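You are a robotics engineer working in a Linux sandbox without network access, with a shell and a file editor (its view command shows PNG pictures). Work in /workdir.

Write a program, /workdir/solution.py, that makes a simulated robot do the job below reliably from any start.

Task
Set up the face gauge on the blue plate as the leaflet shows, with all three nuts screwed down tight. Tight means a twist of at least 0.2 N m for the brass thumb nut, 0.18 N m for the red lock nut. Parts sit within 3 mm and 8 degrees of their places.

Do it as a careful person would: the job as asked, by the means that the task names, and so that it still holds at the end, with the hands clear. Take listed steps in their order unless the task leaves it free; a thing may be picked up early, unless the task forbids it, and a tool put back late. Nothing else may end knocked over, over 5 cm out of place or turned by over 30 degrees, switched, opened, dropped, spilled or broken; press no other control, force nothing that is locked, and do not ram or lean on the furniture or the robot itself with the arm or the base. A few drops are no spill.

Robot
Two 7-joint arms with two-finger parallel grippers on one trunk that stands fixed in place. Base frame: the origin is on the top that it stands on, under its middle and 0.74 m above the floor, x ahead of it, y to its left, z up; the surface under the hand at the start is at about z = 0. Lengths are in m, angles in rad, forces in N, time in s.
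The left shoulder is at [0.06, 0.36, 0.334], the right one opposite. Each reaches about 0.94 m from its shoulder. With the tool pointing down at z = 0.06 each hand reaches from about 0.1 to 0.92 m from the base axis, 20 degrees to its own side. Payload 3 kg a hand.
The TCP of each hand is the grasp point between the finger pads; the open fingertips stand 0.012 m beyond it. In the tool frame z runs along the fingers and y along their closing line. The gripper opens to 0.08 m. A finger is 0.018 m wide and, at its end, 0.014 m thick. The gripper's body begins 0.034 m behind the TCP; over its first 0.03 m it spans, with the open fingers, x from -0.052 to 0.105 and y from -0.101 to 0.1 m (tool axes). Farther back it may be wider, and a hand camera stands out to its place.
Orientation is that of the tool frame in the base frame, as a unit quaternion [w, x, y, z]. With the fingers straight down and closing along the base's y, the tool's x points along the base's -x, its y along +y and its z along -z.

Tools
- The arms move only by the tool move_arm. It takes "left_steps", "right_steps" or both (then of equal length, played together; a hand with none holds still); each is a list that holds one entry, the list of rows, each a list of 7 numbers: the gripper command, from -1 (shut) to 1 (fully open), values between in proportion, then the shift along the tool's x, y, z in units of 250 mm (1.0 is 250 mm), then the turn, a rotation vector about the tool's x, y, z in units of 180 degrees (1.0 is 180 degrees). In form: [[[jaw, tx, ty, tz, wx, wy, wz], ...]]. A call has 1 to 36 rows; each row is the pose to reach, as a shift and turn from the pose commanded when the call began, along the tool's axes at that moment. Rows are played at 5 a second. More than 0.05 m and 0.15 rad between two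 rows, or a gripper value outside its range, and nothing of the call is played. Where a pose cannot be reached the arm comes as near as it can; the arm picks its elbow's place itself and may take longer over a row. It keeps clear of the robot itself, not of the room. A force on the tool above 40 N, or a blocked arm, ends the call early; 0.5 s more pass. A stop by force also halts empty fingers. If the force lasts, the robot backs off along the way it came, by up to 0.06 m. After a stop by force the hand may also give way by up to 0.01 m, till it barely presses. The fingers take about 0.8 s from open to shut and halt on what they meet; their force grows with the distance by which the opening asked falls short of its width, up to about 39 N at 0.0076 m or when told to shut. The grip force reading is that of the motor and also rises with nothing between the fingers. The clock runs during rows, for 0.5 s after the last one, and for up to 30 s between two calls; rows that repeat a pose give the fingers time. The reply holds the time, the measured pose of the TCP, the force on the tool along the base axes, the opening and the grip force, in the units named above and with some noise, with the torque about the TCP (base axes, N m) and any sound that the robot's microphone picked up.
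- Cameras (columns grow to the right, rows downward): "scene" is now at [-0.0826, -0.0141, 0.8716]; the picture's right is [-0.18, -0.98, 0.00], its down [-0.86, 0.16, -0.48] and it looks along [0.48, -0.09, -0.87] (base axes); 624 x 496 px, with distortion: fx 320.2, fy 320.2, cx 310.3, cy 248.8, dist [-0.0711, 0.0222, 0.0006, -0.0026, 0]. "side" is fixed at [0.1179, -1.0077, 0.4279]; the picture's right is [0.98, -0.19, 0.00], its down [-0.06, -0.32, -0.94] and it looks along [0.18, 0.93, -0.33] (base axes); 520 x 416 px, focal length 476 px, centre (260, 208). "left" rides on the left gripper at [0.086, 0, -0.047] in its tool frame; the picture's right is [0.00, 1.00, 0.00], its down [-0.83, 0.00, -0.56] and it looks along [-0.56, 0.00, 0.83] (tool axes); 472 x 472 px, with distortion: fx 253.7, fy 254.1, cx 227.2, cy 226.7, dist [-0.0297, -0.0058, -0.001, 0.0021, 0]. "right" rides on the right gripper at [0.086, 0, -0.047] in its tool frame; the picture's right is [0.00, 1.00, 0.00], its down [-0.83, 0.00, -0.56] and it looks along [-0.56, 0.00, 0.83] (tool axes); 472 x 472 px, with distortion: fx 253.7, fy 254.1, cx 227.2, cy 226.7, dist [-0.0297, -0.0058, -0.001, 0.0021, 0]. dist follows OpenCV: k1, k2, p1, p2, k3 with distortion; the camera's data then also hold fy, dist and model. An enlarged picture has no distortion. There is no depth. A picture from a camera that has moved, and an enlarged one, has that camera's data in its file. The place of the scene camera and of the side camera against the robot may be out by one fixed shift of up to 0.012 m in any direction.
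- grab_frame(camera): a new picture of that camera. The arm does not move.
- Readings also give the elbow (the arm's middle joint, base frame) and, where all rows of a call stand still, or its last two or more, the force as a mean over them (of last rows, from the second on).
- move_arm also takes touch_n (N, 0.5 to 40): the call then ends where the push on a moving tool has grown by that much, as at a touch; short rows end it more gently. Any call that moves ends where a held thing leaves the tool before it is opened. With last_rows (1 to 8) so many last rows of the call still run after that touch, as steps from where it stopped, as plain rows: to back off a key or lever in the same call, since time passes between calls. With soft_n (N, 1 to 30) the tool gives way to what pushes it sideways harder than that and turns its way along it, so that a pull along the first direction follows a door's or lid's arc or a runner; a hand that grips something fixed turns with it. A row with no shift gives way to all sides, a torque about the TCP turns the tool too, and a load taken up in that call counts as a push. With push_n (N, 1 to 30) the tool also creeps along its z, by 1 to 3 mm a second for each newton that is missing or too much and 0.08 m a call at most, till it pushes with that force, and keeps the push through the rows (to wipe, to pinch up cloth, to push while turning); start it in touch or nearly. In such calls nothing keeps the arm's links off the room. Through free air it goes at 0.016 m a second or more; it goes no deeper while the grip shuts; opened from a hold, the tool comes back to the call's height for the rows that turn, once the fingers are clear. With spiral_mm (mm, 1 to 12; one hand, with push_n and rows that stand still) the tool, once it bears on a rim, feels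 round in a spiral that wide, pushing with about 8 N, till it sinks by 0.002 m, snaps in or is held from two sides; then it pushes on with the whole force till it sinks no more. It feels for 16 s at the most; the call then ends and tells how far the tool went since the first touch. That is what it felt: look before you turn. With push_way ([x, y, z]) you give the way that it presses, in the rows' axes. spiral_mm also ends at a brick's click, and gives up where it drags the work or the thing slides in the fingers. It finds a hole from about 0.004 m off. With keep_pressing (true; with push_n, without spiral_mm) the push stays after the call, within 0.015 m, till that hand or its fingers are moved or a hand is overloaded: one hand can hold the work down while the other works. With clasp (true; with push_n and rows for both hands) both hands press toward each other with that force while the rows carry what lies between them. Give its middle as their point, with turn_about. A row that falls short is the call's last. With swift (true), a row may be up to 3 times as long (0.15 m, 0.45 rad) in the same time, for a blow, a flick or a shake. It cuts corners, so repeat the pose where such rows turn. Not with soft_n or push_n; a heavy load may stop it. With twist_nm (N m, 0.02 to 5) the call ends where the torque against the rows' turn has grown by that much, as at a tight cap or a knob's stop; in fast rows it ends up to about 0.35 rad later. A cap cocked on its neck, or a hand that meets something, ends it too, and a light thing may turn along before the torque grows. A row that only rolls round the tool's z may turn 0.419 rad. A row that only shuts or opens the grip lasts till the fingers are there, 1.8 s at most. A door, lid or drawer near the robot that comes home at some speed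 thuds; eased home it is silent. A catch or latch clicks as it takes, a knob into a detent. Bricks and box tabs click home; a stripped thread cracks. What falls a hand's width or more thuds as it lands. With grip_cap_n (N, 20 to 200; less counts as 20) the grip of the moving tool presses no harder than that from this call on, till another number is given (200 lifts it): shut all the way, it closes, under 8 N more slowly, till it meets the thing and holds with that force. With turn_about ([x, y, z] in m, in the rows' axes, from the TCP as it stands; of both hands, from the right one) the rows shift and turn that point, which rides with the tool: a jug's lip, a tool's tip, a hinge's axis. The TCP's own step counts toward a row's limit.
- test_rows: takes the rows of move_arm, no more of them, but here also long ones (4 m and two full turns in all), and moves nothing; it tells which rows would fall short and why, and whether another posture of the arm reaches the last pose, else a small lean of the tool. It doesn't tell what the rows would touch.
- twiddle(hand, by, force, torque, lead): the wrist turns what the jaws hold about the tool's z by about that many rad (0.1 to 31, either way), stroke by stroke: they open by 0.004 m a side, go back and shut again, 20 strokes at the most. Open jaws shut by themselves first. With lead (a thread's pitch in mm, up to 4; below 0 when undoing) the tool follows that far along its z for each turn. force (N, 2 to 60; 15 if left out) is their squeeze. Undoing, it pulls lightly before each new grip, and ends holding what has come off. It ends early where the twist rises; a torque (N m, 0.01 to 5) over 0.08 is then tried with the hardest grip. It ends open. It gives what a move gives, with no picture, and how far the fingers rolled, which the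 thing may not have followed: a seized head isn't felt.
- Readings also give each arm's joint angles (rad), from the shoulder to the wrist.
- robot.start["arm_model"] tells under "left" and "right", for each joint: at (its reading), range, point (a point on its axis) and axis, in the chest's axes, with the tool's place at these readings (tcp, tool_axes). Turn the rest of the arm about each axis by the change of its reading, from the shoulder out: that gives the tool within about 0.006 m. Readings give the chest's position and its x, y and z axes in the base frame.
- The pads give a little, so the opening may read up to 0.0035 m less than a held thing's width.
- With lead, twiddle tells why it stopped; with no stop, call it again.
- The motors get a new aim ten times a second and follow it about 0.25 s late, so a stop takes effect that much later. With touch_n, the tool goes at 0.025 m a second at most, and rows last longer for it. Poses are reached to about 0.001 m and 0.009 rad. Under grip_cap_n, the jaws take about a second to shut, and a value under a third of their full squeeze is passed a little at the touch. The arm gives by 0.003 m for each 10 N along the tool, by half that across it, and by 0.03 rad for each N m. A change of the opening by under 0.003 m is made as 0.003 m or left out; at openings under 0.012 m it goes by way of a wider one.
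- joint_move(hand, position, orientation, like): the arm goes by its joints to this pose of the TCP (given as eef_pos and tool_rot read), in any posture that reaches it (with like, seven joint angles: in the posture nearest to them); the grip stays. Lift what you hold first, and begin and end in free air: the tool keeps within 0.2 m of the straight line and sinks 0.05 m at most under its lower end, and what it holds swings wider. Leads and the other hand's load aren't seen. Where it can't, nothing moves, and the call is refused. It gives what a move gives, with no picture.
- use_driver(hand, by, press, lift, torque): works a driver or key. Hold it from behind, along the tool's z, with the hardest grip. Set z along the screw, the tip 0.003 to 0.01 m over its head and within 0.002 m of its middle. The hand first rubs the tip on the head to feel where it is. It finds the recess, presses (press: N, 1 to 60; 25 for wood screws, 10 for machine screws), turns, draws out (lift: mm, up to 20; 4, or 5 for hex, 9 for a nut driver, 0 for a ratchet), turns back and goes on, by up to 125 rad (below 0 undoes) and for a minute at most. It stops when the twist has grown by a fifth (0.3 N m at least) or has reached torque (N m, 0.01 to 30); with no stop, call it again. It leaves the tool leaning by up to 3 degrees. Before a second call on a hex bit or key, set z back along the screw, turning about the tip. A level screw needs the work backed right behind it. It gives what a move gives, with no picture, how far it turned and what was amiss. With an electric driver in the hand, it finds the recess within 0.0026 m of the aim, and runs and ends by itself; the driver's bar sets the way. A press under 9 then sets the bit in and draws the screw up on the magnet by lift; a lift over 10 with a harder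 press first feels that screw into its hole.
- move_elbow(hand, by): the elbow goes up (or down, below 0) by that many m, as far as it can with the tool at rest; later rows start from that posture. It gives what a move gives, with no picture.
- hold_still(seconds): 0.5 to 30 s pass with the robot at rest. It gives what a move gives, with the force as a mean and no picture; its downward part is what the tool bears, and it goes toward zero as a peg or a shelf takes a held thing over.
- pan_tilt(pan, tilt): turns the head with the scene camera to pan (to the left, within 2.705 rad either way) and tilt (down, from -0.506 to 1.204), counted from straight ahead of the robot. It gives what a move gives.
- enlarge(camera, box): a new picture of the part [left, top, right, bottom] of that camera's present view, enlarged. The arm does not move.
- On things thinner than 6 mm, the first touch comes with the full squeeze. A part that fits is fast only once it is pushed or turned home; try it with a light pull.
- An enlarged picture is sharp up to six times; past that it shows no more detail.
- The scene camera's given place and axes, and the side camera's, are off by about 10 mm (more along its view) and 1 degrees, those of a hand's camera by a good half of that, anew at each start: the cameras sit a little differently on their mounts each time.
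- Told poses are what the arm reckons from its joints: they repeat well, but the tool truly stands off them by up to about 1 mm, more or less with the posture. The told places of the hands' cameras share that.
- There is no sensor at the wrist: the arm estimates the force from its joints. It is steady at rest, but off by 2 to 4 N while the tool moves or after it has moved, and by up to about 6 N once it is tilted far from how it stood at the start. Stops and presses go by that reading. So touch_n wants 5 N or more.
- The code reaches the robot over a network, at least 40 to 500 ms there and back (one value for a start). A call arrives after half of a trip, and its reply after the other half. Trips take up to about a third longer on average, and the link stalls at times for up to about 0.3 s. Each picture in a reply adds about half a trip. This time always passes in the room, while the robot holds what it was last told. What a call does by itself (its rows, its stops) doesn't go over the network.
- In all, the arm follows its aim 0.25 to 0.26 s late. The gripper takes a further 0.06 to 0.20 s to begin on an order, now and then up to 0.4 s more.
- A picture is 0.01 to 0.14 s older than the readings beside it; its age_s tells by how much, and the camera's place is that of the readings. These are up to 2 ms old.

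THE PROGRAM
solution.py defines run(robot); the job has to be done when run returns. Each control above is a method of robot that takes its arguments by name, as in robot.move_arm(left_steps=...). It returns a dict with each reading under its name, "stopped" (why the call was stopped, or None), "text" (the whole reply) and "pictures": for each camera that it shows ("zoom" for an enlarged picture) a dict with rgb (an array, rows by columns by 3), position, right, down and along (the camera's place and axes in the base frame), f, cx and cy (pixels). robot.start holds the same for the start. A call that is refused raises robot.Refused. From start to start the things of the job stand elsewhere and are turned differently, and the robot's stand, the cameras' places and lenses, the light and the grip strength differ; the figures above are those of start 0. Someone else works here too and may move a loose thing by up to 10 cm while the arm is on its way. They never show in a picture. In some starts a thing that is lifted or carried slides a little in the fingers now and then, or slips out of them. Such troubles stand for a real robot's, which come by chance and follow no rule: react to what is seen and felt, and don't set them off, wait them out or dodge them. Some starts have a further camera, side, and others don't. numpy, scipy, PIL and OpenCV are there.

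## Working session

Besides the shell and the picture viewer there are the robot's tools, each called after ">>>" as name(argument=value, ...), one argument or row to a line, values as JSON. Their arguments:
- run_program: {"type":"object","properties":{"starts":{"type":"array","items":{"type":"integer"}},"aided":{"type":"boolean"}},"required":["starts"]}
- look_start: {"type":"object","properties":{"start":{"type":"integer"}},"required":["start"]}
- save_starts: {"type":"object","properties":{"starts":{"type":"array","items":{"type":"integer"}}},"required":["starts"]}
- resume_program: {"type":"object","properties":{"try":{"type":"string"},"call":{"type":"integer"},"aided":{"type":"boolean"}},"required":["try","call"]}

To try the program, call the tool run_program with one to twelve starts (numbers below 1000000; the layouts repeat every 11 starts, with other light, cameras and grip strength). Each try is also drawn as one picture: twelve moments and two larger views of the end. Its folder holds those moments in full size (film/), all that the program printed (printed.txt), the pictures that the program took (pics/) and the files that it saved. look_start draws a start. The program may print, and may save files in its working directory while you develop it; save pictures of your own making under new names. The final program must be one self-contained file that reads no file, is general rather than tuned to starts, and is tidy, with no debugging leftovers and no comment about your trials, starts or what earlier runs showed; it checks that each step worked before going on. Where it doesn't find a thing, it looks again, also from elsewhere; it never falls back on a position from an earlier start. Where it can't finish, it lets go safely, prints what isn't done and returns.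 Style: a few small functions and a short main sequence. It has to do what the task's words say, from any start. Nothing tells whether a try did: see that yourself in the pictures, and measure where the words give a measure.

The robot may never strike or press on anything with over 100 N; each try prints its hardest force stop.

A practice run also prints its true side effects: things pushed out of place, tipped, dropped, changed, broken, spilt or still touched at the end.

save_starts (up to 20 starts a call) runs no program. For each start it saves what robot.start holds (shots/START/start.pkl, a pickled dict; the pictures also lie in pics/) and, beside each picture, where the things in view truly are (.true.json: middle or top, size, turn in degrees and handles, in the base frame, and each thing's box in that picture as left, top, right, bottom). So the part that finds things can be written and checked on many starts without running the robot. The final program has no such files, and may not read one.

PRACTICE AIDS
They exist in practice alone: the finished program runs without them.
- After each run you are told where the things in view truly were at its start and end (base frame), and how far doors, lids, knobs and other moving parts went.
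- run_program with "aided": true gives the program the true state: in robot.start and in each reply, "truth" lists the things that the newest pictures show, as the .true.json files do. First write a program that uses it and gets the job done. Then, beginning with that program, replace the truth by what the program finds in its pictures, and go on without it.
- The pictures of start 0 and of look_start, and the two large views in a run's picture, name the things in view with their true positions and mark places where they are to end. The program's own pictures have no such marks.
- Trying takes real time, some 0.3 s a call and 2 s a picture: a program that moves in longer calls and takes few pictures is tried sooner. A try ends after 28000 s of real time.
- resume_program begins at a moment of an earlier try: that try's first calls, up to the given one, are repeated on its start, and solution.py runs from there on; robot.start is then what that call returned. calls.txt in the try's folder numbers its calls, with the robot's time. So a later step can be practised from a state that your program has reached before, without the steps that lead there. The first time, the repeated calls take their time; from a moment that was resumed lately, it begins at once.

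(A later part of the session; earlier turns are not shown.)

```bash
cd /workdir && cat src/65_seats.py src/70_handling.py src/80_job.py; cat dev/harness.py dev/exp3.py dev/t16.py dev/tools.py
```

```text
# ---------------------------------------------------------------- the leaflet

class Seat:
    """Where a part belongs: on the plate or on the column (mm), how deep it goes in, and for a nut its thread and twist."""

    def __init__(self, name, x, y, z, depth, yaw=0, on_column=False, lead=0.0, twist=0.0):
        self.kind, self.place = KINDS[name], shift(x * MM, y * MM, z * MM) @ turn(yaw * DEG * Z)
        self.depth, self.on_column, self.lead, self.twist, self.thing = depth * MM, on_column, lead, twist, None

    def pose(self, plate, column):
        return (KINDS["column"].nearest(column, plate) if self.on_column else plate) @ self.place


def leaflet_steps():
    """The seats of each step of the leaflet, in its order."""
    return [[Seat("button", *hole, 0, 12) for hole in BUTTON_HOLES],
            [Seat("pilot", 0, 0, 0, 15.4)],
            [Seat("ring", 0, 0, 12, 22)],
            [Seat("sleeve", *stud, 0, 51.4) for stud in STUDS],
            [Seat("clamp", *stud, 27.4, 24, yaw=-90 * np.sign(stud[1])) for stud in STUDS],
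            [Seat("brass nut", *stud, 38.4, 13, lead=1.25, twist=0.2) for stud in STUDS],
            [Seat("column", *SOCKET, 0, 17)],
            [Seat("dial", 0, 0, 58.2, 26.2, on_column=True)],
            [Seat("red nut", 0, 0, 72.1, 12.3, on_column=True, lead=1.0, twist=0.18)]]


def seat_pose(bench, seat):
    column = next((thing.pose for thing in bench.things if thing.shape is COLUMN), None)
    return seat.pose(bench.plate, column)


def seat_station(bench, thing, seat, above=0.0):
    poses = shift(z=above) @ seat_pose(bench, seat) @ symmetries(thing.kind)
    return Station(bench, thing, poses, seat.depth, turning=seat.lead > 0)


def own_station(bench, thing):
    return Station(bench, thing, thing.pose @ symmetries(thing.kind), taking=True)


def spare_station(bench, thing, near):
    """A free spot on the table close to a point, with all the ways in which a thing may be laid there."""
    spots = block(range(160, 461, 30), range(-420, 421, 30), [0])
    room = cKDTree(Obstacles(bench.solids()).points[:, :2]).query(spots[:, :2])[0] - thing.shape.radius
    spot = spots[np.argmin(np.linalg.norm(spots - near, axis=1) - 10 * np.minimum(room, 0.075))]
    poses = [thing.kind.lying(up, yaw * DEG) @ S for up in thing.kind.rests for yaw in range(0, 360, 30)
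             for S in symmetries(thing.kind)[:1 if abs(up[2]) > 0.99 else None]]
    return Station(bench, thing, [shift(*(spot - apply(T, thing.shape.middle))[:2], 0.5 * MM) @ T for T in poses])


def plan_pick(bench, thing, seat):
    """The hold with which to pick up a thing so that it can go to its seat, by a hand-over if need be; or None."""
    source, target = own_station(bench, thing), seat_station(bench, thing, seat)
    best = one_handed(bench.arms, thing.kind, source, target)
    log("direct", best and best[0])  # DEBUG
    if not best or best[0] > 14:
        best = two_handed(bench, thing.kind, ranked(thing.kind, source),
                          lambda grip: [hold for hold in (source.hold(arm, grip) for arm in bench.arms) if hold], target,
                          best[0] - 2 if best else TOO_COSTLY) or best
        log("relay", best and (best[0], *map(describe, best[2:])))  # DEBUG


def plan_shift(bench, thing):
    """The hold with which to pick up a thing so that it can be laid on a free spot; or None."""
    best = one_handed(bench.arms, thing.kind, own_station(bench, thing), spare_station(bench, thing, thing.middle()))


# ---------------------------------------------------------------- close looks

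def inspect(bench, arm, thing):
    """Sets right the poses of a loose thing and its neighbours from a close look; tells whether the thing is there."""
    view = arm.look(thing.corners(), border=0.025)
    for other in bench.loose():
        if other is not thing and view.inside(view.project(other.corners())).mean() > 0.3:
            finder = Finder(view, bench.solids(other))
            score, T = max(finder.polished(other.kind, other.pose, 0), key=lambda option: option[0], default=(0, None))
            if score > 0.5 and gap(T, other.pose)[0] < 5 * MM:
                other.pose = T
    finder = Finder(view, bench.solids(thing))
    options = finder.polished(thing.kind, thing.pose, 0)
    if not (thing.shape is COLUMN and options and options[0][0] > 0.5):
        options += finder.candidates(thing.kind, finder.view.project(thing.kind.spot(thing.pose)))
    score, T = max(options, key=lambda option: option[0], default=(0, None))
    log("inspect", view.number, thing.kind.name, [round(float(s), 2) for s, _ in options], None if T is None else (apply(T, thing.shape.middle) - thing.middle()) / MM, None if T is None else T[2, :3].round(2))  # DEBUG
    if score > 0.4:
        thing.pose = thing.kind.nearest(T, thing.pose)
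    return score > 0.4


IN_FINGERS = np.array([2 * MM, 0.2 * MM, 2 * MM, 0.01, 0.1, 0.01])


def measure_load(bench, arm):
    """Finds how the held part really sits between the fingers."""
    thing = arm.load
    view = arm.look(apply(arm.tool @ thing.in_hand, thing.shape.corners), border=0.008).within(arm.tool)
    view = view.reduced(9000 / view.scale(np.zeros(3)))
    starts = [np.eye(4)] + [shift(x * MM, 0, z * MM) @ turn(pitch * Y)
                            for x, z, pitch in itertools.product((0, -3, 3), (0, 3, 6, 9), (0, -0.25, 0.25))]
    options = []
    for start in starts:
        T = fit([view], thing.shape, start @ thing.in_hand, IN_FINGERS, (14, 10, 7, 5, 4, 3, 2))
        options.append((support([view], thing.shape, T), T))
        if options[0][0] > 0.55:
            break
    score, T = max(options, key=lambda option: option[0])
    log("in hand", view.number, thing.kind.name, score, len(options), (change(thing.in_hand, T) / [MM, MM, MM, DEG, DEG, DEG]).round(2))  # DEBUG
    if score > 0.3:
        thing.in_hand = thing.kind.nearest(T, thing.in_hand)


NEARLY = np.array([MM, MM, 0.5 * MM, 0.002, 0.002, 0.004])
IN_SOCKET = np.array([0.1 * MM, 0.1 * MM, 0.1 * MM, 0.01, 0.01, 0.02])


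def sight_seat(bench, arm, seat):
    """The seat's pose as this arm has it from where it is now."""
    held, spot = (arm.load.shape, arm.tool @ arm.load.in_hand), seat_pose(bench, seat)[:3, 3]
    view = arm.look([spot, apply(bench.plate, PLATE.middle * [1, 1, 0])], border=0.075)
    covers = [held] + [solid for solid in bench.solids() if solid[0] is not PLATE]
    plate = fit([view], PLATE, bench.plate, NEARLY, (7, 5, 4, 3, 2, 2), covers)
    log("plate", view.number, support([view], PLATE, plate, covers), (change(bench.plate, plate) / [MM, MM, MM, DEG, DEG, DEG]).round(2))  # DEBUG
    if support([view], PLATE, plate, covers) < 0.3 or gap(plate, bench.plate)[0] > 3 * MM:
        plate = bench.plate
    if not seat.on_column:
        return seat.pose(plate, None)
    column = next(thing for thing in bench.things if thing.shape is COLUMN)
    view = arm.look(column.corners(), border=0.005)
    covers = [held] + bench.solids(column)
    T = fit([view], COLUMN, plate @ inverse(bench.plate) @ column.pose, IN_SOCKET, (10, 7, 5, 4, 3, 2, 2), covers)
    log("column", view.number, support([view], COLUMN, T, covers), (change(column.pose, T) / [MM, MM, MM, DEG, DEG, DEG]).round(2))  # DEBUG
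    return seat.pose(plate, T)


def is_seated(bench, arm, thing, place):
    """Whether a look from where the arm is shows the thing in that place; its pose is set to what is seen."""
    covers, start = bench.solids(thing), thing.kind.nearest(place, thing.pose)
    view = arm.look(apply(start, thing.shape.corners), border=0.015)
    view = view.reduced(4500 / view.scale(place[:3, 3]))
    fits = [fit([view], thing.shape, T, NEARLY * [1, 1, 0.5, 1, 1, 10], (7, 5, 4, 3, 2, 2), covers) for T in (start, thing.pose)]
    score, thing.pose = max(((support([view], thing.shape, T, covers), T) for T in fits), key=lambda option: option[0])
    log("seated", view.number, score, (change(start, thing.pose) / [MM, MM, MM, DEG, DEG, DEG]).round(2), "t", arm.reply["t"])  # DEBUG
    if score < 0.3:
        raise Lost(thing, place[:3, 3], f"the {thing.kind.name} does not show in its seat")
    return np.less(gap(thing.kind.nearest(thing.pose, start), start), (2.5 * MM, 6 * DEG)).all()


# ---------------------------------------------------------------- taking and leaving

def close_in(arm, T):
    """Takes the open hand along its fingers to T, feeling for anything in the way; tells whether it got there."""
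    before = T @ shift(z=-0.028)
    if not arm.can_move(before, T):
        log("cannot", arm.name)  # DEBUG
        return False
    if arm.move(before, touch_n=12):
        arm.settle(before)
        arm.slide(T[:3, 3] - before[:3, 3], pace=0.004, hold=2, touch_n=8)
    log("in", arm.reply["stopped"], (change(T, arm.tool) / [MM, MM, MM, DEG, DEG, DEG]).round(2))  # DEBUG
    if gap(arm.tool, T)[0] < 2.5 * MM:
        return True
    arm.move(T @ shift(z=-LOOK_BACK))
    return False


def close_on(arm, thing, width):
    """Shuts the jaws on a thing; the reading that follows makes sure that it is between them."""
    arm.set_jaws(SHUT)
    log("closed", arm.name, arm.width / MM, "of", width / MM, arm.reply[f"{arm.name}_grasp_force"], arm.force)  # DEBUG
    if not width - 4.2 * MM < arm.width < width + 2.5 * MM:
        arm.set_jaws(max(arm.width, width) + 8 * MM)
        arm.move(arm.tool @ shift(z=-LOOK_BACK), pace=0.012)
        raise Lost(thing, thing.middle(), f"the fingers did not close on the {thing.kind.name}")
    arm.load, arm.span, thing.in_hand = thing, width, inverse(arm.tool) @ thing.pose


def let_go(arm, play):
    """Opens the jaws just enough and draws the hand back along its fingers."""
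    arm.load = None
    arm.set_jaws(arm.span + play)
    arm.slide(-0.02 * arm.tool[:3, 2], pace=0.007, hold=0)
    arm.slide((0.02 - LOOK_BACK) * arm.tool[:3, 2])


def leave(arm, play):
    """Lets go of the held thing where it is."""
    thing = arm.load
    thing.pose, thing.in_hand = arm.tool @ thing.in_hand, None
    let_go(arm, play)


def held_grip(arm):
    return Grip(inverse(arm.load.in_hand), arm.span, 0.0)


def approach(bench, hold):
    """Brings the arm to the start of a hold's way; a hold that it cannot get to is not tried again."""
    try:
        bench.bring(hold.arm, hold.joints)
    except Lost:
        raise
    except Trouble:
        bench.barred.append(hold)
        raise


def pick(bench, thing, hold, plan):
    """Picks up a thing. After each close look at it, plan() gives the hold anew."""
    for _ in range(4):
        arm = hold.arm
        log("hold", thing.kind.name, thing.middle(), arm.name, describe(hold.grip), hold.cost, hold.play)  # DEBUG
        approach(bench, hold)
        arm.set_jaws(hold.grip.width + hold.play)
        if not inspect(bench, arm, thing):
            bench.ghosts.append(thing.middle())
            raise Lost(thing, thing.middle(), f"the {thing.kind.name} is not where it was seen")
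        last, hold = hold, plan()
        if hold is None:
            return
        if hold.arm is arm and np.less(gap(arm.tool, hold.tool @ shift(z=-LOOK_BACK)), (0.025, 0.3)).all():
            break
    else:
        return
    if abs(hold.grip.width + hold.play - last.grip.width - last.play) > MM:
        arm.set_jaws(hold.grip.width + hold.play)
    if not close_in(arm, hold.tool):
        bench.barred.append(hold)
        raise Trouble(f"the hand did not get to the {thing.kind.name}")
    close_on(arm, thing, hold.grip.width)
    arm.slide(0.02 * Z, pace=0.007, hold=0)
    arm.slide((LIFT - 0.01) * Z)


def lower(arm, goal, above, force):
    """Lowers the held part from that height over its goal until it is there or bears on something; gives the height left."""
    tip = arm.load.in_hand[:3, 3]
    arm.move(shift(z=above) @ goal)
    arm.settle(shift(z=above) @ goal, tip)
    arm.slide(-(above + 0.3 * MM) * Z, pace=0.003, hold=2, touch_n=force)
    log("lowered", bool(arm.reply["stopped"]), ((apply(arm.tool, tip) - apply(goal, tip)) / MM).round(2), arm.force)  # DEBUG
    return arm.tool[2, 3] - goal[2, 3]


def feel_in(arm, goal):
    """Feels round for the hole with the part pressed on its rim; gives the height left."""
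    arm.play(arm.rows([arm.tool], hold=3), push_n=10, spiral_mm=3, push_way=(-arm.tool[2, :3]).tolist())
    log("spiral", arm.reply["stopped"], (change(goal, arm.tool)[:3] / MM).round(2), arm.force)  # DEBUG
    return arm.tool[2, 3] - goal[2, 3]


def screw_down(bench, arm, seat, goal):
    """Runs a nut down its thread and tightens it; tells whether it came to the end of the thread."""
    thing, arm.load = arm.load, None
    for _ in range(6):
        arm.read(bench.robot.twiddle(hand=arm.name, by=31, force=15, torque=1.6 * seat.twist, lead=seat.lead))
        log("twiddle", arm.reply["stopped"], (change(goal, arm.tool)[:3] / MM).round(2), arm.force, arm.joints, [l for l in arm.reply["text"].split("\n") if not l.startswith(("left_", "right_", "chest", "head"))], arm.width)  # DEBUG
        if arm.reply["stopped"]:
            break
    thing.pose, thing.in_hand = arm.tool @ thing.in_hand, None
    let_go(arm, 8 * MM)
    return True


def insert(bench, arm, seat, hold):
    """Puts the held part in its seat, and makes sure by touch and by eye that it is home."""
    thing = arm.load
    approach(bench, hold)
    arm.move(shift(z=seat.depth + 0.018) @ hold.tool)
    place = sight_seat(bench, arm, seat)
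    measure_load(bench, arm)
    goal = thing.kind.nearest(place, arm.tool @ thing.in_hand) @ inverse(thing.in_hand)
    if np.greater(gap(goal, hold.tool), (2.5 * MM, 0.06)).any():
        return
    if seat.lead:
        lower(arm, goal, seat.depth + 0.004, 6)
        home = screw_down(bench, arm, seat, goal)
    else:
        home = lower(arm, goal, seat.depth + 0.004, 12) < 1.8 * MM or feel_in(arm, goal) < 1.8 * MM
        if not home:
            arm.move(shift(z=seat.depth + 0.018) @ goal, pace=0.01)
            raise Trouble(f"the {thing.kind.name} did not go into its seat")
        leave(arm, hold.play)
    if is_seated(bench, arm, thing, place) and home:
        thing.pose = thing.pose if thing.shape is COLUMN else seat_pose(bench, seat)
        thing.seated, seat.thing = True, thing


def put_down(bench, arm):
    """Lays the held thing on a free spot of the table."""
    thing = arm.load
    measure_load(bench, arm)
    hold = spare_station(bench, thing, arm.tool[:3, 3]).hold(arm, held_grip(arm))
    if hold is None:
        raise Trouble(f"the {thing.kind.name} cannot be laid down as it is held")
    approach(bench, hold)
    lower(arm, hold.tool, 0.012, 6)
    leave(arm, 10 * MM)


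def plan_take(bench, giver, target):
    """The grip with which the other hand can take the held thing over and bring it to the target, or None."""
    give = held_grip(giver)
    best = two_handed(bench, giver.load.kind, [(0.0, give)], lambda _: [Hold(0.0, giver, give, None, None, None)], target)
    return best and best[2]


def hand_over(bench, giver, take, target):
    """Passes the held thing to the other hand."""
    thing, taker = giver.load, bench.other(giver)
    log("hand over", describe(held_grip(giver)), describe(take))  # DEBUG
    bench.park(taker)
    if not any(travel(giver, bench.obstacles(giver), joints) for _, _, joints in meetings(bench, giver, held_grip(giver), take)[:4]):
        raise Trouble("the hands found no place to meet")
    measure_load(bench, giver)
    T = giver.tool @ thing.in_hand
    way = [T @ take.tool @ shift(z=-back) for back in (LOOK_BACK, 0)]
    posture = crowding(held_grip(giver), take) < np.inf and bench.obstacles(taker).posture(taker, *way, hands=False)
    if not posture:
        raise Trouble("the other hand cannot come to the part")
    taker.set_jaws(take.width + 8 * MM)
    bench.go(taker, posture[1])
    view, covers = taker.look(apply(T, thing.shape.corners), border=0.012), [(fingers(round(giver.width, 4)), giver.tool)]
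    view = view.reduced(6000 / view.scale(T[:3, 3]))
    seen = fit([view], thing.shape, T, NEARLY * [1, 1, 2, 3, 3, 1.5], (16, 12, 9, 7, 5, 4, 3, 2), covers)
    log("offered", view.number, support([view], thing.shape, seen, covers), (change(T, seen) / [MM, MM, MM, DEG, DEG, DEG]).round(2))  # DEBUG
    thing.pose = thing.kind.nearest(seen, T) if support([view], thing.shape, seen, covers) > 0.3 else T
    giver.read(taker.reply)
    if not close_in(taker, thing.pose @ take.tool):
        raise Trouble("the other hand did not get to the part")
    close_on(taker, thing, take.width)
    giver.read(taker.reply)
    let_go(giver, 5 * MM)
    bench.park(giver)


# ---------------------------------------------------------------- the job

def find_again(bench, kind):
    """Looks for what was lost: with the head first, then with the hands."""
    near, bench.lost_near = bench.lost_near, None
    survey(bench, bench_picture(bench))
    search(bench, [other for other in KINDS.values() if other is kind or other.name in PINCHES], bench.plate[:3, 3] if near is None else near)
    if not bench.loose(kind):
        raise Trouble(f"no {kind.name} was found")


def shift_aside(bench, thing):
    """Moves a loose thing to a free spot; tells whether there was a way to."""
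    hold = thing.kind.name in PINCHES and plan_shift(bench, thing)
    if hold:
        log("shift aside", thing.kind.name)  # DEBUG
        pick(bench, thing, hold, lambda: plan_shift(bench, thing))
        if hold.arm.load or bench.other(hold.arm).load:
            put_down(bench, bench.holder())
    return bool(hold)


def in_the_way(bench, seat):
    """The loose things that lie where the seat's part has to go."""
    place = seat_pose(bench, seat)
    return [thing for thing in bench.loose() if any(
        clearance(thing.shape, thing.pose, [(seat.kind.shape, shift(z=up) @ place)]) < 2 * MM for up in (0, seat.depth / 2, seat.depth))]


def fetch(bench, seat):
    """Picks up a part for the seat, or else moves what keeps it from that."""
    if bench.lost_near is not None or not bench.loose(seat.kind):
        find_again(bench, seat.kind)
    place, blocking = seat_pose(bench, seat)[:3, 3], in_the_way(bench, seat)
    things = sorted(bench.loose(seat.kind), key=lambda thing: np.linalg.norm(thing.middle() - place) - thing.pose[2, 2] - 3 * (thing in blocking))
    for thing in things:
        hold = set(blocking) <= {thing} and plan_pick(bench, thing, seat)
        if hold:
            return pick(bench, thing, hold, lambda: plan_pick(bench, thing, seat))
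    crowded = not one_handed(bench.arms, seat.kind, seat_station(bench, things[0], seat))
    spot = place if crowded else things[0].middle()
    nearby = sorted(bench.loose(), key=lambda thing: np.linalg.norm(thing.middle() - spot))[:4]
    if not any(shift_aside(bench, thing) for thing in blocking or nearby):
        bench.barred.clear()
        raise Trouble(f"there is no way to take the {seat.kind.name}")


def deliver(bench, arm, seat):
    """Takes the held thing one stage nearer to the seat: into it, into the other hand, or to a better place to be gripped."""
    target = seat_station(bench, arm.load, seat, above=MM)
    if arm.load.kind is not seat.kind:
        return put_down(bench, arm)
    hold = target.hold(arm, held_grip(arm))
    log("deliver", hold and hold.cost, describe(held_grip(arm)))  # DEBUG
    if not hold or hold.cost > 14:
        measure_load(bench, arm)
        hold, take = target.hold(arm, held_grip(arm)), plan_take(bench, arm, target)
        if take and (not hold or hold.cost > 14):
            return hand_over(bench, arm, take, target)
    return insert(bench, arm, seat, hold) if hold else put_down(bench, arm)


def recover(bench, trouble):
    """Forgets what is lost and lifts the hands clear of the work."""
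    if isinstance(trouble, Lost):
        bench.lost_near = trouble.near
        if not bench.holder():
            bench.things.remove(trouble.thing)
    for arm in bench.arms:
        if arm.tool[2, 3] < 0.13:
            arm.slide((0.13 - arm.tool[2, 3]) * Z, pace=0.015)


def install(bench, seat):
    """Gets a part into its seat, going on from whatever state each stage leaves."""
    trouble = None
    for _ in range(24):
        try:
            if trouble:
                pending, trouble = trouble, None
                recover(bench, pending)
            if bench.holder():
                deliver(bench, bench.holder(), seat)
            else:
                fetch(bench, seat)
        except Trouble as error:
            trouble = error
            print(f"{seat.kind.name}: {error}")
            log("TROUBLE", error)  # DEBUG
        if seat.thing:
            bench.barred.clear()
            return
    raise Trouble(f"the {seat.kind.name} could not be fitted")


def count_calls(robot, first=0):
    class Counting:
        calls = first
        def __getattr__(self, name):
            value = getattr(robot, name)
            if name in ("start", "Refused"): return value
            def call(**k):
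                reply = value(**k)
                Counting.calls += 1
                return reply
            return call
    return Counting()

def save_state(bench, steps, tag):
    state = dict(plate=bench.plate, head=bench.head_mount, mounts=[a.mount for a in bench.arms], leaflet=bench.fixtures.get(LEAFLET), jaws=[a.jaws for a in bench.arms],
                 things=[(t.kind.name, t.pose, t.seated) for t in bench.things], seats=[[bench.things.index(s.thing) if s.thing in bench.things else None for s in step] for step in steps],
                 start={k: bench.robot.start[k] for k in ("arm_model", "chest position")}, calls=bench.robot.calls,
                 lens={a.name: {k: v for k, v in bench.robot.start["pictures"][a.name].items() if k in ("f", "cx", "cy")} for a in bench.arms})
    pickle.dump(state, open(f"state_{bench.robot.calls}.pkl", "wb")); log("STATE", tag, bench.robot.calls)

def resumed(robot):
    import base64
    s = pickle.loads(base64.b64decode(STATE))
    robot.start.update(s["start"]); robot.start["pictures"] = {k: {**v, "rgb": np.zeros((472, 472, 3), np.uint8)} for k, v in s["lens"].items()}
    bench = Bench(count_calls(robot, s["calls"])); steps = leaflet_steps()
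    del bench.fixtures[UNSEEN_PARTS], bench.fixtures[UNSEEN_LEAFLET]
    bench.plate, bench.head_mount = s["plate"], s["head"]; bench.fixtures[PLATE], bench.fixtures[LEAFLET] = [s["plate"]], s["leaflet"]
    for a, m, j in zip(bench.arms, s["mounts"], s["jaws"]): a.mount, a.jaws = m, j
    for name, T, seated in s["things"]:
        bench.things.append(Thing(KINDS[name], T)); bench.things[-1].seated = seated
    for step, ids in zip(steps, s["seats"]):
        for seat, i in zip(step, ids): seat.thing = None if i is None else bench.things[i]
    return bench, steps

def run(robot):
    if "STATE" in globals():
        bench, steps = resumed(robot)
    else:
        bench = Bench(count_calls(robot)); steps = leaflet_steps()
        get_bearings(bench); save_state(bench, steps, "bearings")
    for step in steps:
        for seat in step:
            if not seat.thing:
                install(bench, seat); save_state(bench, steps, seat.kind.name)
    for arm in bench.arms: bench.park(arm)
exec(open('/workdir/dev/tools.py').read()); load_src(); exec(open('dev/truth_data.py').read())
import re
class R: pass
r=R(); r.start=pickle.load(open('shots/0/start.pkl','rb')); L=pickle.load(open('dev/layouts.pkl','rb'))
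def make(n):
    b=Bench(r)
    for a in b.arms: a.joints=PARKED
    del b.fixtures[UNSEEN_PARTS],b.fixtures[UNSEEN_LEAFLET]; b.plate=L[n]['plate']; b.fixtures[PLATE]=[b.plate]; b.fixtures[LEAFLET]=[L[n]['leaflet']]
    b.things=[Thing(KINDS[k],T) for k,T in L[n]['things']]
    if n==5: b.things.append(Thing(KINDS['pilot'],shift(0.089,0.002,0.0154)))
    if n==0:
        b.things=[t for t in b.things if not (t.kind.name=='button' and t.pose[0,3]>0.3)]
        b.things.append(Thing(KINDS['button'],shift(0.353,0.063,0.006)@turn(math.pi/2*Y)))
    return b
if __name__=='__main__':
  for n in map(int,sys.argv[1:]):
    b=make(n); print('LAYOUT',n,[k for k in KINDS if b.missing(KINDS[k])])
    for step in leaflet_steps():
        for seat in step:
            t0=time.time(); th=b.loose(seat.kind)
            if not th: continue
            th=th[0]; LOG=[]; log=lambda *a:LOG.append(a); p=plan_pick(b,th,seat); blk=[t.kind.name for t in in_the_way(b,seat)]
            if p is None: q=plan_shift(b,th); LOG.append(('shift',q and (q.cost,describe(q.grip))))
            if p is None or len(LOG)>1 or LOG[0][1]>7 or time.time()-t0>8 or blk: print(' ',seat.kind.name,blk,th.middle().round(2).tolist(),round(time.time()-t0,1),'s',p and (p.arm.name[0],describe(p.grip),'pick',round(float(p.cost),1),'tilt',round(math.acos(-p.tool[2,2])/DEG)),re.sub(r'np.float64\((\d+\.\d)\d*\)',r'\1',str(LOG)))
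            th.pose=seat_pose(b,seat); th.seated=True
OFFLINE=True
import pickle, glob, json, sys, time
def load_src(*names):
    code=''.join(open(f).read() for f in sorted(glob.glob('/workdir/src/*.py')) if not names or any(n in f for n in names))
    exec(compile(code,'src','exec'),globals())
def overlay(view,items,zoom=2,covers=()):
    im=cv2.resize(view.rgb,None,fx=zoom,fy=zoom,interpolation=cv2.INTER_CUBIC)
    for k,(shape,T) in enumerate(items):
        _,px,_=view.edges(shape,T,covers)
        for u,v in (px+0.5)*zoom-0.5: cv2.circle(im,(int(round(u)),int(round(v))),1 if zoom>=2 else 0,[(255,0,0),(0,255,0),(255,0,255),(255,255,0),(0,255,255)][k%5],-1)
    return im
def sheet(ims,path,cols=3):
    h=max(i.shape[0] for i in ims); w=max(i.shape[1] for i in ims)
    ims=[cv2.copyMakeBorder(i,0,h-i.shape[0],0,w-i.shape[1],0) for i in ims]
    while len(ims)%cols: ims.append(np.zeros_like(ims[0]))
    cv2.imwrite(path,np.vstack([np.hstack(ims[i:i+cols]) for i in range(0,len(ims),cols)])[:,:,::-1])
def measure(make,p0,views,Ts,free,reaches=(4,3,2,2,1.5),shared=False,slack=None,eps=0.05,covers=()):
    """Fit model parameters (dict) together with one pose per view (or one shared pose)."""
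    p=dict(p0); Ts=list(Ts); nT=1 if shared else len(views)
    for reach in reaches:
        sh=make(p); ds=[]
        for k in free:
            q=dict(p); q[k]+=eps; ds.append(make(q))
        n=len(free)+6*nT; H=np.zeros((n,n)); g=np.zeros(n); res=[]
        H[range(len(free)),range(len(free))]+=1.0
        for j in range(nT): H[len(free)+6*j+np.arange(6),len(free)+6*j+np.arange(6)]+=1/np.square(FREE if slack is None else slack)
        for i,v in enumerate(views):
            j=0 if shared else i; T=Ts[j]
            P,N,o,w=v.match(sh,T,reach,covers)
            if not len(P): continue
            J=v.sensitivity(P,N,T[:3,3]); A=np.zeros((len(P),n)); A[:,len(free)+6*j:len(free)+6*j+6]=J
            L=apply(inverse(T),P); idx=cKDTree(sh.points).query(L)[1]; tg=sh.tangents[idx]
            for k,d in enumerate(ds):
                ii=cKDTree(np.c_[d.points,0.01*np.abs(d.tangents)]).query(np.c_[L,0.01*np.abs(tg)])[1]
                dv=d.points[ii]-L; t2=d.tangents[ii]; dv-=t2*(dv*t2).sum(1,keepdims=True)
                A[:,k]=np.clip((J[:,:3]*(dv@T[:3,:3].T)).sum(1)/eps,-20,20)
            w=w/(1+(o/(0.5*reach))**2); H+=A.T@(A*w[:,None]); g+=A.T@(o*w); res.append(np.sqrt((w*o*o).sum()/w.sum()))
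        x=np.linalg.solve(H,g)
        for k,name in enumerate(free): p[name]=float(p[name]+x[k])
        for j in range(nT): Ts[j]=nudge(Ts[j],x[len(free)+6*j:len(free)+6*j+6])
    print({k:round(p[k],2) for k in free},'rms',np.round(res,2))
    return p,Ts
def load_view(path):
    d=pickle.load(open(path,'rb')); v=View.__new__(View)
    v.camera=d['camera']; v.rgb=cv2.imdecode(d['png'],1); v.f=d['f']; v.centre=d['centre']; v.told=d['told']; v.pose=d['pose']; v.tool=d['tool']
    v.size=np.array(v.rgb.shape[1::-1]); v.covers=[]; v.number=int(path[-7:-4]); v.width=d.get('width')
    return v
def load_views(run):
    d=glob.glob(f'/workdir/runs/{run:03d}_*')[0]
    return {v.number:v for v in map(load_view,sorted(glob.glob(d+'/view_*.pkl')))}
def load_views(run,start=None):
    d=glob.glob(f'/workdir/runs/{run:03d}_start{"*" if start is None else start}')[0]
    return {v.number:v for v in map(load_view,sorted(glob.glob(d+'/view_*.pkl')))}
```

>>> run_program(
  starts=[10],
  aided=true,
)

```text
start 10: the program crashed; ended at 1869 s after 867 calls; force stops 0; side effects: none; picture: runs/013_start10/film.png
truly, at the start (base frame, m): rest button middle [0.506, 0.297, 0.012], turned -49.0 degrees; rest button middle [0.162, 0.204, 0.012], turned 112.0 degrees; rest button middle [0.484, -0.012, 0.012], turned -146.0 degrees; centring pilot middle [0.221, -0.048, 0.025], turned 146.0 degrees; green-banded ring middle [0.279, -0.166, 0.008], turned -37.0 degrees; riser sleeve middle [0.163, -0.038, 0.014], turned -172.0 degrees; strap clamp middle [0.192, 0.073, 0.006], turned 98.0 degrees; riser sleeve middle [0.369, -0.315, 0.014], turned -35.0 degrees; strap clamp middle [0.464, -0.1, 0.006], turned -26.0 degrees; square column middle [0.322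, 0.22, 0.056], turned -83.0 degrees; dial gauge middle [0.328, -0.175, 0.015], turned 8.0 degrees; brass thumb nut middle [0.377, -0.457, 0.008], turned 137.0 degrees; brass thumb nut middle [0.078, -0.215, 0.008], turned -57.0 degrees; red lock nut middle [0.413, -0.196, 0.008], turned 17.0 degrees; dial stand middle [0.425, 0.19, 0.025], turned -90.0 degrees; leaflet middle [0.62, -0.082, 0.133], turned -91.0 degrees
truly, at the end (base frame, m): rest button middle [0.285, -0.027, 0.022], turned -156.0 degrees; rest button middle [0.285, 0.007, 0.022], turned -98.0 degrees; rest button middle [0.315, -0.01, 0.022], turned -112.0 degrees; centring pilot middle [0.295, -0.01, 0.032], turned 125.0 degrees; green-banded ring middle [0.295, -0.01, 0.042], turned -39.0 degrees; riser sleeve middle [0.295, 0.04, 0.036], turned -169.0 degrees; strap clamp middle [0.295, 0.04, 0.055], turned 89.0 degrees; riser sleeve middle [0.295, -0.06, 0.036], turned -23.0 degrees; strap clamp middle [0.294, -0.058, 0.055], turned -90.0 degrees; square column middle [0.322, 0.22, 0.056], turned -83.0 degrees; dial gauge middle [0.328, -0.175, 0.015], turned 8.0 degrees; brass thumb nut middle [0.295, 0.04, 0.068], turned 178.0 degrees; brass thumb nut middle [0.295, -0.06, 0.068], turned -80.0 degrees; red lock nut middle [0.413, -0.196, 0.008], turned 17.0 degrees; pin rack middle [0.296, 0.231, 0.011], turned -83.0 degrees; dial stand middle [0.425, 0.19, 0.025], turned -90.0 degrees
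brass nut: the left arm found no way
brass nut: the left arm found no way
brass nut: the left arm found no way
brass nut: the left arm found no way
brass nut: the brass nut is not in the fingers
brass nut: the hand did not get to the brass nut
brass nut: the left arm found no way
brass nut: the left arm found no way
brass nut: the left arm found no way
brass nut: the left arm found no way
brass nut: the left arm found no way
brass nut: the left arm found no way
brass nut: the left arm found no way
brass nut: the left arm found no way
column: the column is not where it was seen
column: the column is not where it was seen
column: the column is not where it was seen
column: the column is not where it was seen
column: the column is not where it was seen
column: the column is not where it was seen
column: the column is not where it was seen
column: the column is not where it was seen
column: the column is not where it was seen
column: the column is not where it was seen
column: the column is not where it was seen
column: the column is not where it was seen
column: the column is not where it was seen
column: the column is not where it was seen
column: the column is not where it was seen
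column: the column is not where it was seen
column: the column is not where it was seen
column: the column is not where it was seen
column: the column is not where it was seen
column: the column is not where it was seen
column: the column is not where it was seen
column: the column is not where it was seen
column: the column is not where it was seen
column: the column is not where it was seen
Traceback (most recent call last):
  File "solution.py", line 1951, in run
    install(bench, seat); save_state(bench, steps, seat.kind.name)
    ~~~~~~~^^^^^^^^^^^^^
  File "solution.py", line 1905, in install
    raise Trouble(f"the {seat.kind.name} could not be fitted")
<run_path>.Trouble: the column could not be fitted
```

```bash
cd /workdir && ls runs/013_start10 | head -150 | tr '\n' ' '; wc runs/013_start10/log.txt; grep -v "found " runs/013_start10/log.txt | head -150 | cut -c1-260
```

```text
calls.txt film film.png log.txt pics printed.txt solution.py state_122.pkl state_146.pkl state_180.pkl state_211.pkl state_236.pkl state_270.pkl state_300.pkl state_337.pkl state_34.pkl state_497.pkl state_66.pkl state_95.pkl view_001.pkl view_002.pkl view_003.pkl view_004.pkl view_005.pkl view_006.pkl view_007.pkl view_008.pkl view_009.pkl view_010.pkl view_011.pkl view_012.pkl view_013.pkl view_014.pkl view_015.pkl view_016.pkl view_017.pkl view_018.pkl view_019.pkl view_020.pkl view_021.pkl view_022.pkl view_023.pkl view_024.pkl view_025.pkl view_026.pkl view_027.pkl view_028.pkl view_029.pkl view_030.pkl view_031.pkl view_032.pkl view_033.pkl view_034.pkl view_035.pkl view_036.pkl view_037.pkl view_038.pkl view_039.pkl view_040.pkl view_041.pkl view_042.pkl view_043.pkl view_044.pkl view_045.pkl view_046.pkl view_047.pkl view_048.pkl view_049.pkl view_050.pkl view_051.pkl view_052.pkl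 view_053.pkl view_054.pkl view_055.pkl view_056.pkl view_057.pkl view_058.pkl view_059.pkl view_060.pkl view_061.pkl view_062.pkl view_063.pkl view_064.pkl view_065.pkl view_066.pkl view_067.pkl view_068.pkl view_069.pkl view_070.pkl view_071.pkl view_072.pkl view_073.pkl view_074.pkl view_075.pkl view_076.pkl view_077.pkl view_078.pkl view_079.pkl view_080.pkl view_081.pkl view_082.pkl view_083.pkl view_084.pkl view_085.pkl view_086.pkl view_087.pkl view_088.pkl view_089.pkl view_090.pkl view_091.pkl view_092.pkl view_093.pkl view_094.pkl view_095.pkl view_096.pkl view_097.pkl view_098.pkl view_099.pkl view_100.pkl view_101.pkl view_102.pkl view_103.pkl view_104.pkl view_105.pkl view_106.pkl view_107.pkl view_108.pkl   485  5959 35187 runs/013_start10/log.txt
[  24|  4] plate 0.8196 [0.2694, 0.0097, 0.0185]
[  35|  6] plate 0.6483 [0.2981, -0.0103, 0.0099]
[  74|  8] mounts [[-0.86, 2.4, -10.74, -0.21, 0.24, -0.09], [-3.61, -4.34, 3.49, 0.4, -0.21, -0.51]] rms 0.4699
[  74|  9] leaflet 0.5932000279426575 [0.536, -0.07, 0.0] -1.5
[  91| 26] STATE bearings 34
[  93| 28] direct 2.7595
[  93| 28] hold button [0.4844, -0.0115, 0.012] right tcp [-0.0, 0.0, 13.5] z [0.0, 0.0, -1.0] x [-1.0, 0.0, -0.0] w 12 c 1.6 0.1064 0.008
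[ 112| 28] inspect 8 button [0.73, 0.73, 0.37, 0.26] [0.4354, -0.0856, -0.0004] [0.0, 0.0, 1.0]
[ 114| 30] direct 2.6417
[ 125| 30] in None [-0.41, 0.06, 0.4, -0.11, -0.03, 0.01]
[ 127| 30] closed right 10.8 of 12.06 39.6 [-1.7, 1.3, 0.8]
[ 131| 30] deliver 0.0845 tcp [-0.2, 0.1, 14.0] z [-0.01, -0.0, -1.0] x [-0.9, -0.5, 0.0] w 12 c 0.0
[ 140| 30] plate 9 0.8282 [-0.01, 0.12, -0.22, 0.02, -0.13, -0.04]
[ 143| 30] in hand 10 button 0.7795 1 [1.16, 0.24, -0.13, -0.22, 0.12, -0.0]
[ 152| 30] lowered True [-0.08, 0.03, 11.63] [-2.0, 0.8, 2.3]
[ 158| 30] spiral stopped in row 4 (right hand): it sank and bears again, or is held from two sides; the commanded pose is now the measured one [-0.01, -0.37, 0.54] [-1.0, 0.2, 1.4]
[ 164| 31] seated 11 0.8041 [0.37, 0.55, 0.05, -0.0, -0.0, -0.06] t 107.7
[ 164| 31] STATE button 66
[ 168| 34] direct 3.1694
[ 168| 34] hold button [0.1621, 0.2035, 0.012] right tcp [-0.0, 0.0, 13.5] z [0.0, 0.0, -1.0] x [-1.0, 0.0, -0.0] w 12 c 1.6 0.1701 0.008
[ 177| 34] inspect 12 button [0.7, 0.69, 0.3, 0.3, 0.18] [0.3307, 1.0389, -0.0001] [0.0, 0.0, 1.0]
[ 180| 38] direct 3.1748
[ 190| 38] in None [-0.1, 0.51, 0.0, -0.0, -0.16, -0.12]
[ 192| 38] closed right 10.8 of 12.06 39.9 [-2.3, 0.5, 0.2]
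[ 196| 39] deliver 0.5946 tcp [-0.1, 0.4, 13.5] z [0.0, -0.0, -1.0] x [-0.0, -1.0, 0.0] w 12 c 0.0
[ 210| 39] plate 13 0.7719 [0.01, 0.28, -0.2, 0.1, 0.01, -0.07]
[ 213| 39] in hand 14 button 0.8041 1 [0.6, 0.09, 0.01, 0.11, 0.06, -0.01]
[ 224| 39] lowered False [0.28, 0.36, 0.5] [-2.2, 0.7, 2.2]
[ 230| 39] seated 15 0.7848 [0.01, -0.09, 0.0, 0.0, 0.0, 0.14] t 151.4
[ 230| 39] STATE button 95
[ 233| 42] direct 3.0532
[ 233| 42] hold button [0.5053, 0.2978, 0.012] right tcp [-0.0, 0.0, 13.5] z [0.0, 0.0, -1.0] x [-1.0, 0.0, -0.0] w 12 c 1.6 0.2488 0.008
[ 242| 43] inspect 16 button [0.7, 0.69, 0.32, 0.32] [1.0434, 0.1631, -0.0028] [0.0, 0.0, 1.0]
[ 245| 46] direct 3.0144
[ 252| 46] in None [-0.32, -0.49, 0.3, -0.07, -0.15, 0.04]
[ 254| 46] closed right 10.4 of 12.06 39.9 [-2.0, 0.2, 2.5]
[ 259| 46] deliver 0.4067 tcp [-0.1, -0.4, 14.1] z [-0.01, 0.0, -1.0] x [0.7, 0.7, -0.0] w 12 c 0.0
[ 270| 47] plate 17 0.7452 [-0.03, 0.23, 0.17, 0.06, -0.04, 0.11]
[ 273| 47] in hand 18 button 0.7509 1 [-0.19, 0.05, -0.05, 0.42, 0.0, -0.01]
[ 282| 47] lowered False [-0.09, -0.01, 0.27] [-1.5, 0.9, 0.5]
[ 289| 47] seated 19 0.8315 [-0.01, 0.17, 0.26, -0.09, -0.06, 0.09] t 192.7
[ 289| 47] STATE button 122
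[ 297| 55] direct 1.7446
[ 297| 55] hold pilot [0.2212, -0.0478, 0.0246] right tcp [-0.0, 0.0, 29.5] z [0.0, 0.0, -1.0] x [-1.0, 0.0, -0.0] w 24 c 1.2 0.4491 0.008
[ 310| 56] inspect 20 pilot [0.82, 0.82, 0.35, 0.33] [-0.2734, 0.3233, -0.006] [0.0, -0.0, 1.0]
[ 317| 63] direct 1.7182
[ 328| 63] in None [0.62, -0.19, -0.09, -0.09, 0.08, -0.17]
[ 330| 63] closed right 24.1 of 24.46 40.1 [-1.4, 0.2, 1.1]
[ 334| 64] deliver 0.0539 tcp [0.6, -0.1, 29.5] z [-0.0, -0.0, -1.0] x [0.5, -0.9, 0.0] w 24 c 0.0
[ 341| 64] plate 21 0.7428 [0.06, -0.03, -0.04, 0.04, -0.08, -0.03]
[ 344| 64] in hand 22 pilot 0.7624 1 [0.44, 0.0, 0.28, -0.96, 0.15, -0.02]
[ 350| 64] lowered False [-0.1, -0.11, 0.3] [-2.7, 1.0, 2.3]
[ 356| 64] seated 23 0.867 [-0.17, 0.12, 0.14, -0.01, -0.03, -0.2] t 237.3
[ 356| 64] STATE pilot 146
[ 358| 66] direct 4.3985
[ 358| 66] hold ring [0.2797, -0.1647, 0.0076] left tcp [-0.0, 0.0, 16.5] z [0.0, 0.0, -1.0] x [-1.0, 0.0, -0.0] w 52 c 1.4 2.7431 0.008
[ 374| 67] inspect 24 ring [0.7, 0.71] [-0.2361, -1.2059, -0.1111] [-0.0, 0.0, 1.0]
[ 376| 69] direct 4.4354
[ 387| 69] in None [-0.53, 0.32, -0.69, -0.01, -0.02, -0.35]
[ 389| 69] closed left 51.1 of 52.1 39.7 [-1.0, 1.1, 2.4]
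[ 393| 69] deliver 0.069 tcp [-0.4, 0.3, 15.8] z [0.0, -0.0, -1.0] x [-0.7, 0.7, -0.0] w 52 c 0.0
[ 402| 70] plate 25 0.819 [0.33, -0.64, 0.01, 0.11, 0.06, -0.04]
[ 405| 70] in hand 26 ring 0.849 1 [-0.52, 0.12, 0.28, 0.02, 0.1, 0.1]
[ 416| 70] lowered False [0.51, 0.26, -0.15] [0.4, -1.1, 0.6]
[ 422| 70] seated 27 0.8704 [0.86, 0.35, -0.34, -0.09, 0.01, -0.74] t 285.7
[ 422| 70] STATE ring 180
[ 426| 74] direct 3.1433
[ 426| 74] hold sleeve [0.1633, -0.0384, 0.0137] left tcp [-0.0, 0.0, 21.0] z [0.0, 0.0, -1.0] x [-1.0, 0.0, -0.0] w 18 c 0.8 0.1375 0.008
[ 434| 74] inspect 28 sleeve [0.64, 0.64, 0.37, 0.36] [-0.1818, -0.0625, -0.0032] [-0.0, 0.0, 1.0]
[ 437| 77] direct 3.135
[ 448| 77] in None [-0.53, -0.05, 0.8, -0.17, -0.04, -0.22]
[ 450| 77] closed left 16.9 of 18.04 40.7 [-0.2, -0.6, 1.3]
[ 456| 78] deliver 0.9891 tcp [-0.3, -0.2, 21.9] z [-0.01, -0.0, -1.0] x [-0.5, 0.9, 0.0] w 18 c 0.0
[ 467| 78] plate 29 0.801 [0.48, -0.49, 0.02, 0.15, -0.01, -0.05]
[ 471| 78] in hand 30 sleeve 0.5775 1 [-2.79, -0.09, 1.24, -0.05, -1.29, -0.01]
[ 489| 78] lowered False [0.98, -1.14, 1.19] [1.3, -4.0, 2.3]
[ 497| 78] seated 31 0.7974 [-0.05, 0.46, -0.06, -0.02, 0.01, 0.04] t 330.8
[ 497| 78] STATE sleeve 211
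[ 500| 81] direct 3.1759
[ 500| 81] hold sleeve [0.3703, -0.3143, 0.0137] left tcp [-0.0, 0.0, 21.0] z [0.0, 0.0, -1.0] x [-1.0, 0.0, -0.0] w 18 c 0.8 0.1829 0.008
[ 508| 81] inspect 32 sleeve [0.63, 0.63, 0.42, 0.42] [-0.5597, -1.0885, -0.0336] [0.0, -0.0, 1.0]
[ 511| 84] direct 3.1339
[ 519| 84] in None [0.36, 0.19, -0.17, 0.0, 0.0, -0.07]
[ 520| 84] closed left 17.3 of 18.04 40.1 [1.2, -0.8, 1.7]
[ 524| 85] deliver 1.6123 tcp [0.4, 0.2, 20.9] z [-0.0, 0.0, -1.0] x [-0.3, 1.0, 0.0] w 18 c 0.0
[ 534| 85] plate 33 0.7955 [0.06, -0.63, 0.36, 0.14, 0.04, -0.0]
[ 537| 85] in hand 34 sleeve 0.6181 1 [-2.11, 0.51, 1.77, -0.07, 1.23, 0.01]
[ 547| 85] lowered False [0.84, -1.92, 1.09] [3.0, -4.6, 2.9]
[ 555| 86] seated 35 0.7212 [-0.01, 0.28, -0.11, -0.01, -0.03, 0.25] t 371.0
[ 555| 86] STATE sleeve 236
[ 556| 87] direct 2.7233
[ 556| 87] hold clamp [0.1925, 0.0725, 0.0055] right tcp [-4.0, 0.0, 13.5] z [0.0, 0.0, -1.0] x [-1.0, 0.0, -0.0] w 22 c 0.7 1.088 0.008
[ 572| 88] inspect 36 clamp [0.81, 0.68, 0.81, 0.81, 0.3, 0.09] [0.0345, 0.6433, -0.0134] [-0.0, -0.0, 1.0]
[ 573| 89] direct 2.7816
[ 580| 89] in None [-0.37, 0.12, -0.19, -0.18, -0.01, -0.03]
[ 581| 89] closed right 22.0 of 21.7 40.0 [-2.0, 1.2, 1.5]
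[ 586| 89] deliver 0.226 tcp [-0.2, -0.4, 13.3] z [0.0, -0.0, -1.0] x [-1.0, 0.0, -0.0] w 22 c 0.0
[ 593| 89] plate 37 0.7961 [0.14, 0.28, -0.42, 0.14, -0.08, 0.08]
[ 596| 89] in hand 38 clamp 0.695 1 [-0.77, -0.08, 0.73, -0.48, 0.45, -0.2]
[ 608| 89] lowered False [0.06, -0.29, -0.42] [-1.0, 0.7, 1.1]
[ 613| 89] seated 39 0.7512 [-0.04, 0.4, -0.04, 0.04, -0.01, -0.49] t 419.0
[ 613| 89] STATE clamp 270
[ 613| 89] direct 1.4111
[ 613| 89] hold clamp [0.4649, -0.099, 0.0055] left tcp [-0.0, -0.0, 13.5] z [0.0, 0.0, -1.0] x [1.0, 0.0, 0.0] w 22 c 0.7 0.2588 0.008
[ 629| 90] inspect 40 clamp [0.83, 0.71, 0.83, 0.83, 0.25, 0.33] [0.4167, -0.6273, -0.0197] [0.0, 0.0, 1.0]
[ 629| 90] direct 1.0427
[ 637| 90] in None [0.03, 0.33, -0.18, 0.05, 0.22, -0.3]
[ 638| 90] closed left 22.0 of 21.7 40.1 [1.0, 1.8, 1.5]
[ 642| 91] deliver 0.1133 tcp [0.1, -0.3, 13.4] z [0.0, 0.0, -1.0] x [1.0, -0.0, 0.0] w 22 c 0.0
[ 650| 91] plate 41 0.8014 [-0.11, -0.67, 0.26, 0.1, -0.07, -0.07]
[ 653| 91] in hand 42 clamp 0.7472 1 [-0.32, 0.38, 0.62, 0.21, 0.11, 0.74]
[ 661| 91] lowered False [-0.67, 0.02, -0.54] [0.0, 0.2, 1.3]
[ 666| 91] seated 43 0.7356 [-0.35, 0.86, 0.04, -0.01, -0.0, 0.34] t 460.7
[ 666| 91] STATE clamp 300
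[ 670| 95] direct 2.009
[ 670| 95] hold brass nut [0.0785, -0.2154, 0.0075] left tcp [-0.0, 0.0, 16.5] z [0.0, 0.0, -1.0] x [-1.0, 0.0, -0.0] w 26 c 1.5 0.3732 0.008
[ 682|100] direct 2.9828
[ 682|100] hold brass nut [0.0785, -0.2154, 0.0075] left tcp [-0.0, 0.0, 16.5] z [0.0, 0.0, -1.0] x [-1.0, 0.0, -0.0] w 26 c 1.5 1.2748 0.008
[ 691|102] direct None
[ 691|102] relay None
[ 695|106] direct 2.2668
[ 695|106] hold brass nut [0.3785, -0.4563, 0.0075] right tcp [-0.0, 0.0, 16.5] z [0.0, 0.0, -1.0] x [-1.0, 0.0, -0.0] w 26 c 1.5 0.565 0.008
[ 706|106] inspect 44 brass nut [0.81, 0.81, 0.51, 0.36] [-1.0812, -0.2785, -0.0209] [-0.0, 0.0, 1.0]
[ 709|110] direct 2.106
[ 716|110] in None [0.16, 0.27, 0.42, 0.34, 0.23, -0.34]
[ 717|110] closed right 24.5 of 26.2 39.9 [-2.5, 0.8, 1.8]
[ 725|113] deliver 0.1512 tcp [0.2, 0.3, 16.8] z [-0.0, 0.01, -1.0] x [-1.0, 0.0, 0.0] w 26 c 0.0
[ 740|113] plate 45 0.7909 [-0.18, 0.3, -0.09, -0.06, -0.05, -0.11]
[ 743|113] in hand 46 brass nut 0.6711 1 [0.09, 0.28, 0.13, 0.27, 0.24, -0.01]
[ 752|113] lowered True [0.18, -0.18, 7.73] [-0.9, -0.6, 3.2]
[ 833|113] twiddle None [0.22, -0.74, 4.83] [-0.9, 1.3, 2.1] [1.744, 0.335, -0.625, 2.498, 0.518, 0.4, 2.072] ['t: 584.7', 'fingers rolled: 18.151', 'strokes: 7'] 0.0389
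[ 909|113] twiddle None [0.22, -0.44, 1.93] [-1.5, 0.3, 3.6] [1.733, 0.346, -0.614, 2.491, 0.511, 0.407, 2.091] ['t: 647.3', 'fingers rolled: 15.708', 'strokes: 6'] 0.0389
[ 971|113] twiddle the twist at the wrist rose to the torque asked for [-0.18, -0.14, 0.73] [-1.6, 0.6, 1.6] [1.365, 0.288, -0.286, 2.513, 0.197, 0.349, 1.204] ['t: 684.6', 'fingers rolled: 5.114', 'strokes: 4', 'stopped: the twist at the wrist rose to the tor
[ 978|113] seated 47 0.8045 [0.48, 0.06, -0.05, 0.0, 0.0, 0.37] t 689.4
[ 978|113] STATE brass nut 337
[ 982|118] direct 2.3541
[ 982|118] hold brass nut [0.0785, -0.2154, 0.0075] left tcp [-0.0, 0.0, 16.5] z [0.0, 0.0, -1.0] x [-1.0, 0.0, -0.0] w 26 c 1.5 0.645 0.008
[1009|124] direct 2.8866
[1009|124] hold brass nut [0.0785, -0.2154, 0.0075] left tcp [-0.0, 0.0, 16.5] z [0.0, 0.0, -1.0] x [-1.0, 0.0, -0.0] w 26 c 1.5 1.2748 0.008
[1019|126] direct None
[1019|126] relay None
[1025|132] shift aside brass nut
[1025|132] hold brass nut [0.0785, -0.2154, 0.0075] left tcp [-1.9, 0.0, 16.2] z [0.26, 0.0, -0.97] x [-1.0, 0.0, -0.3] w 26 c 1.5 0.5069 0.008
[1037|132] inspect 48 brass nut [0.79, 0.79, 0.52, 0.44] [-1.1829, -0.6879, -0.0239] [0.0, 0.0, 1.0]
[1045|133] in None [-0.44, -0.32, -0.22, -0.07, 0.03, 0.07]
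[1047|133] closed left 24.5 of 26.2 40.3 [-0.8, 1.6, 0.5]
[1055|134] in hand 49 brass nut 0.6997 1 [0.01, 0.07, 0.01, -0.02, 0.37, -0.02]
[1069|134] lowered False [-0.36, -0.03, -0.23] [-1.2, 0.0, 1.8]
[1077|139] direct 1.7765
[1077|139] hold brass nut [0.1596, -0.2101, 0.0078] left tcp [-0.0, 0.0, 16.5] z [0.0, 0.0, -1.0] x [-1.0, 0.0, -0.0] w 26 c 1.5 0.173 0.008
```

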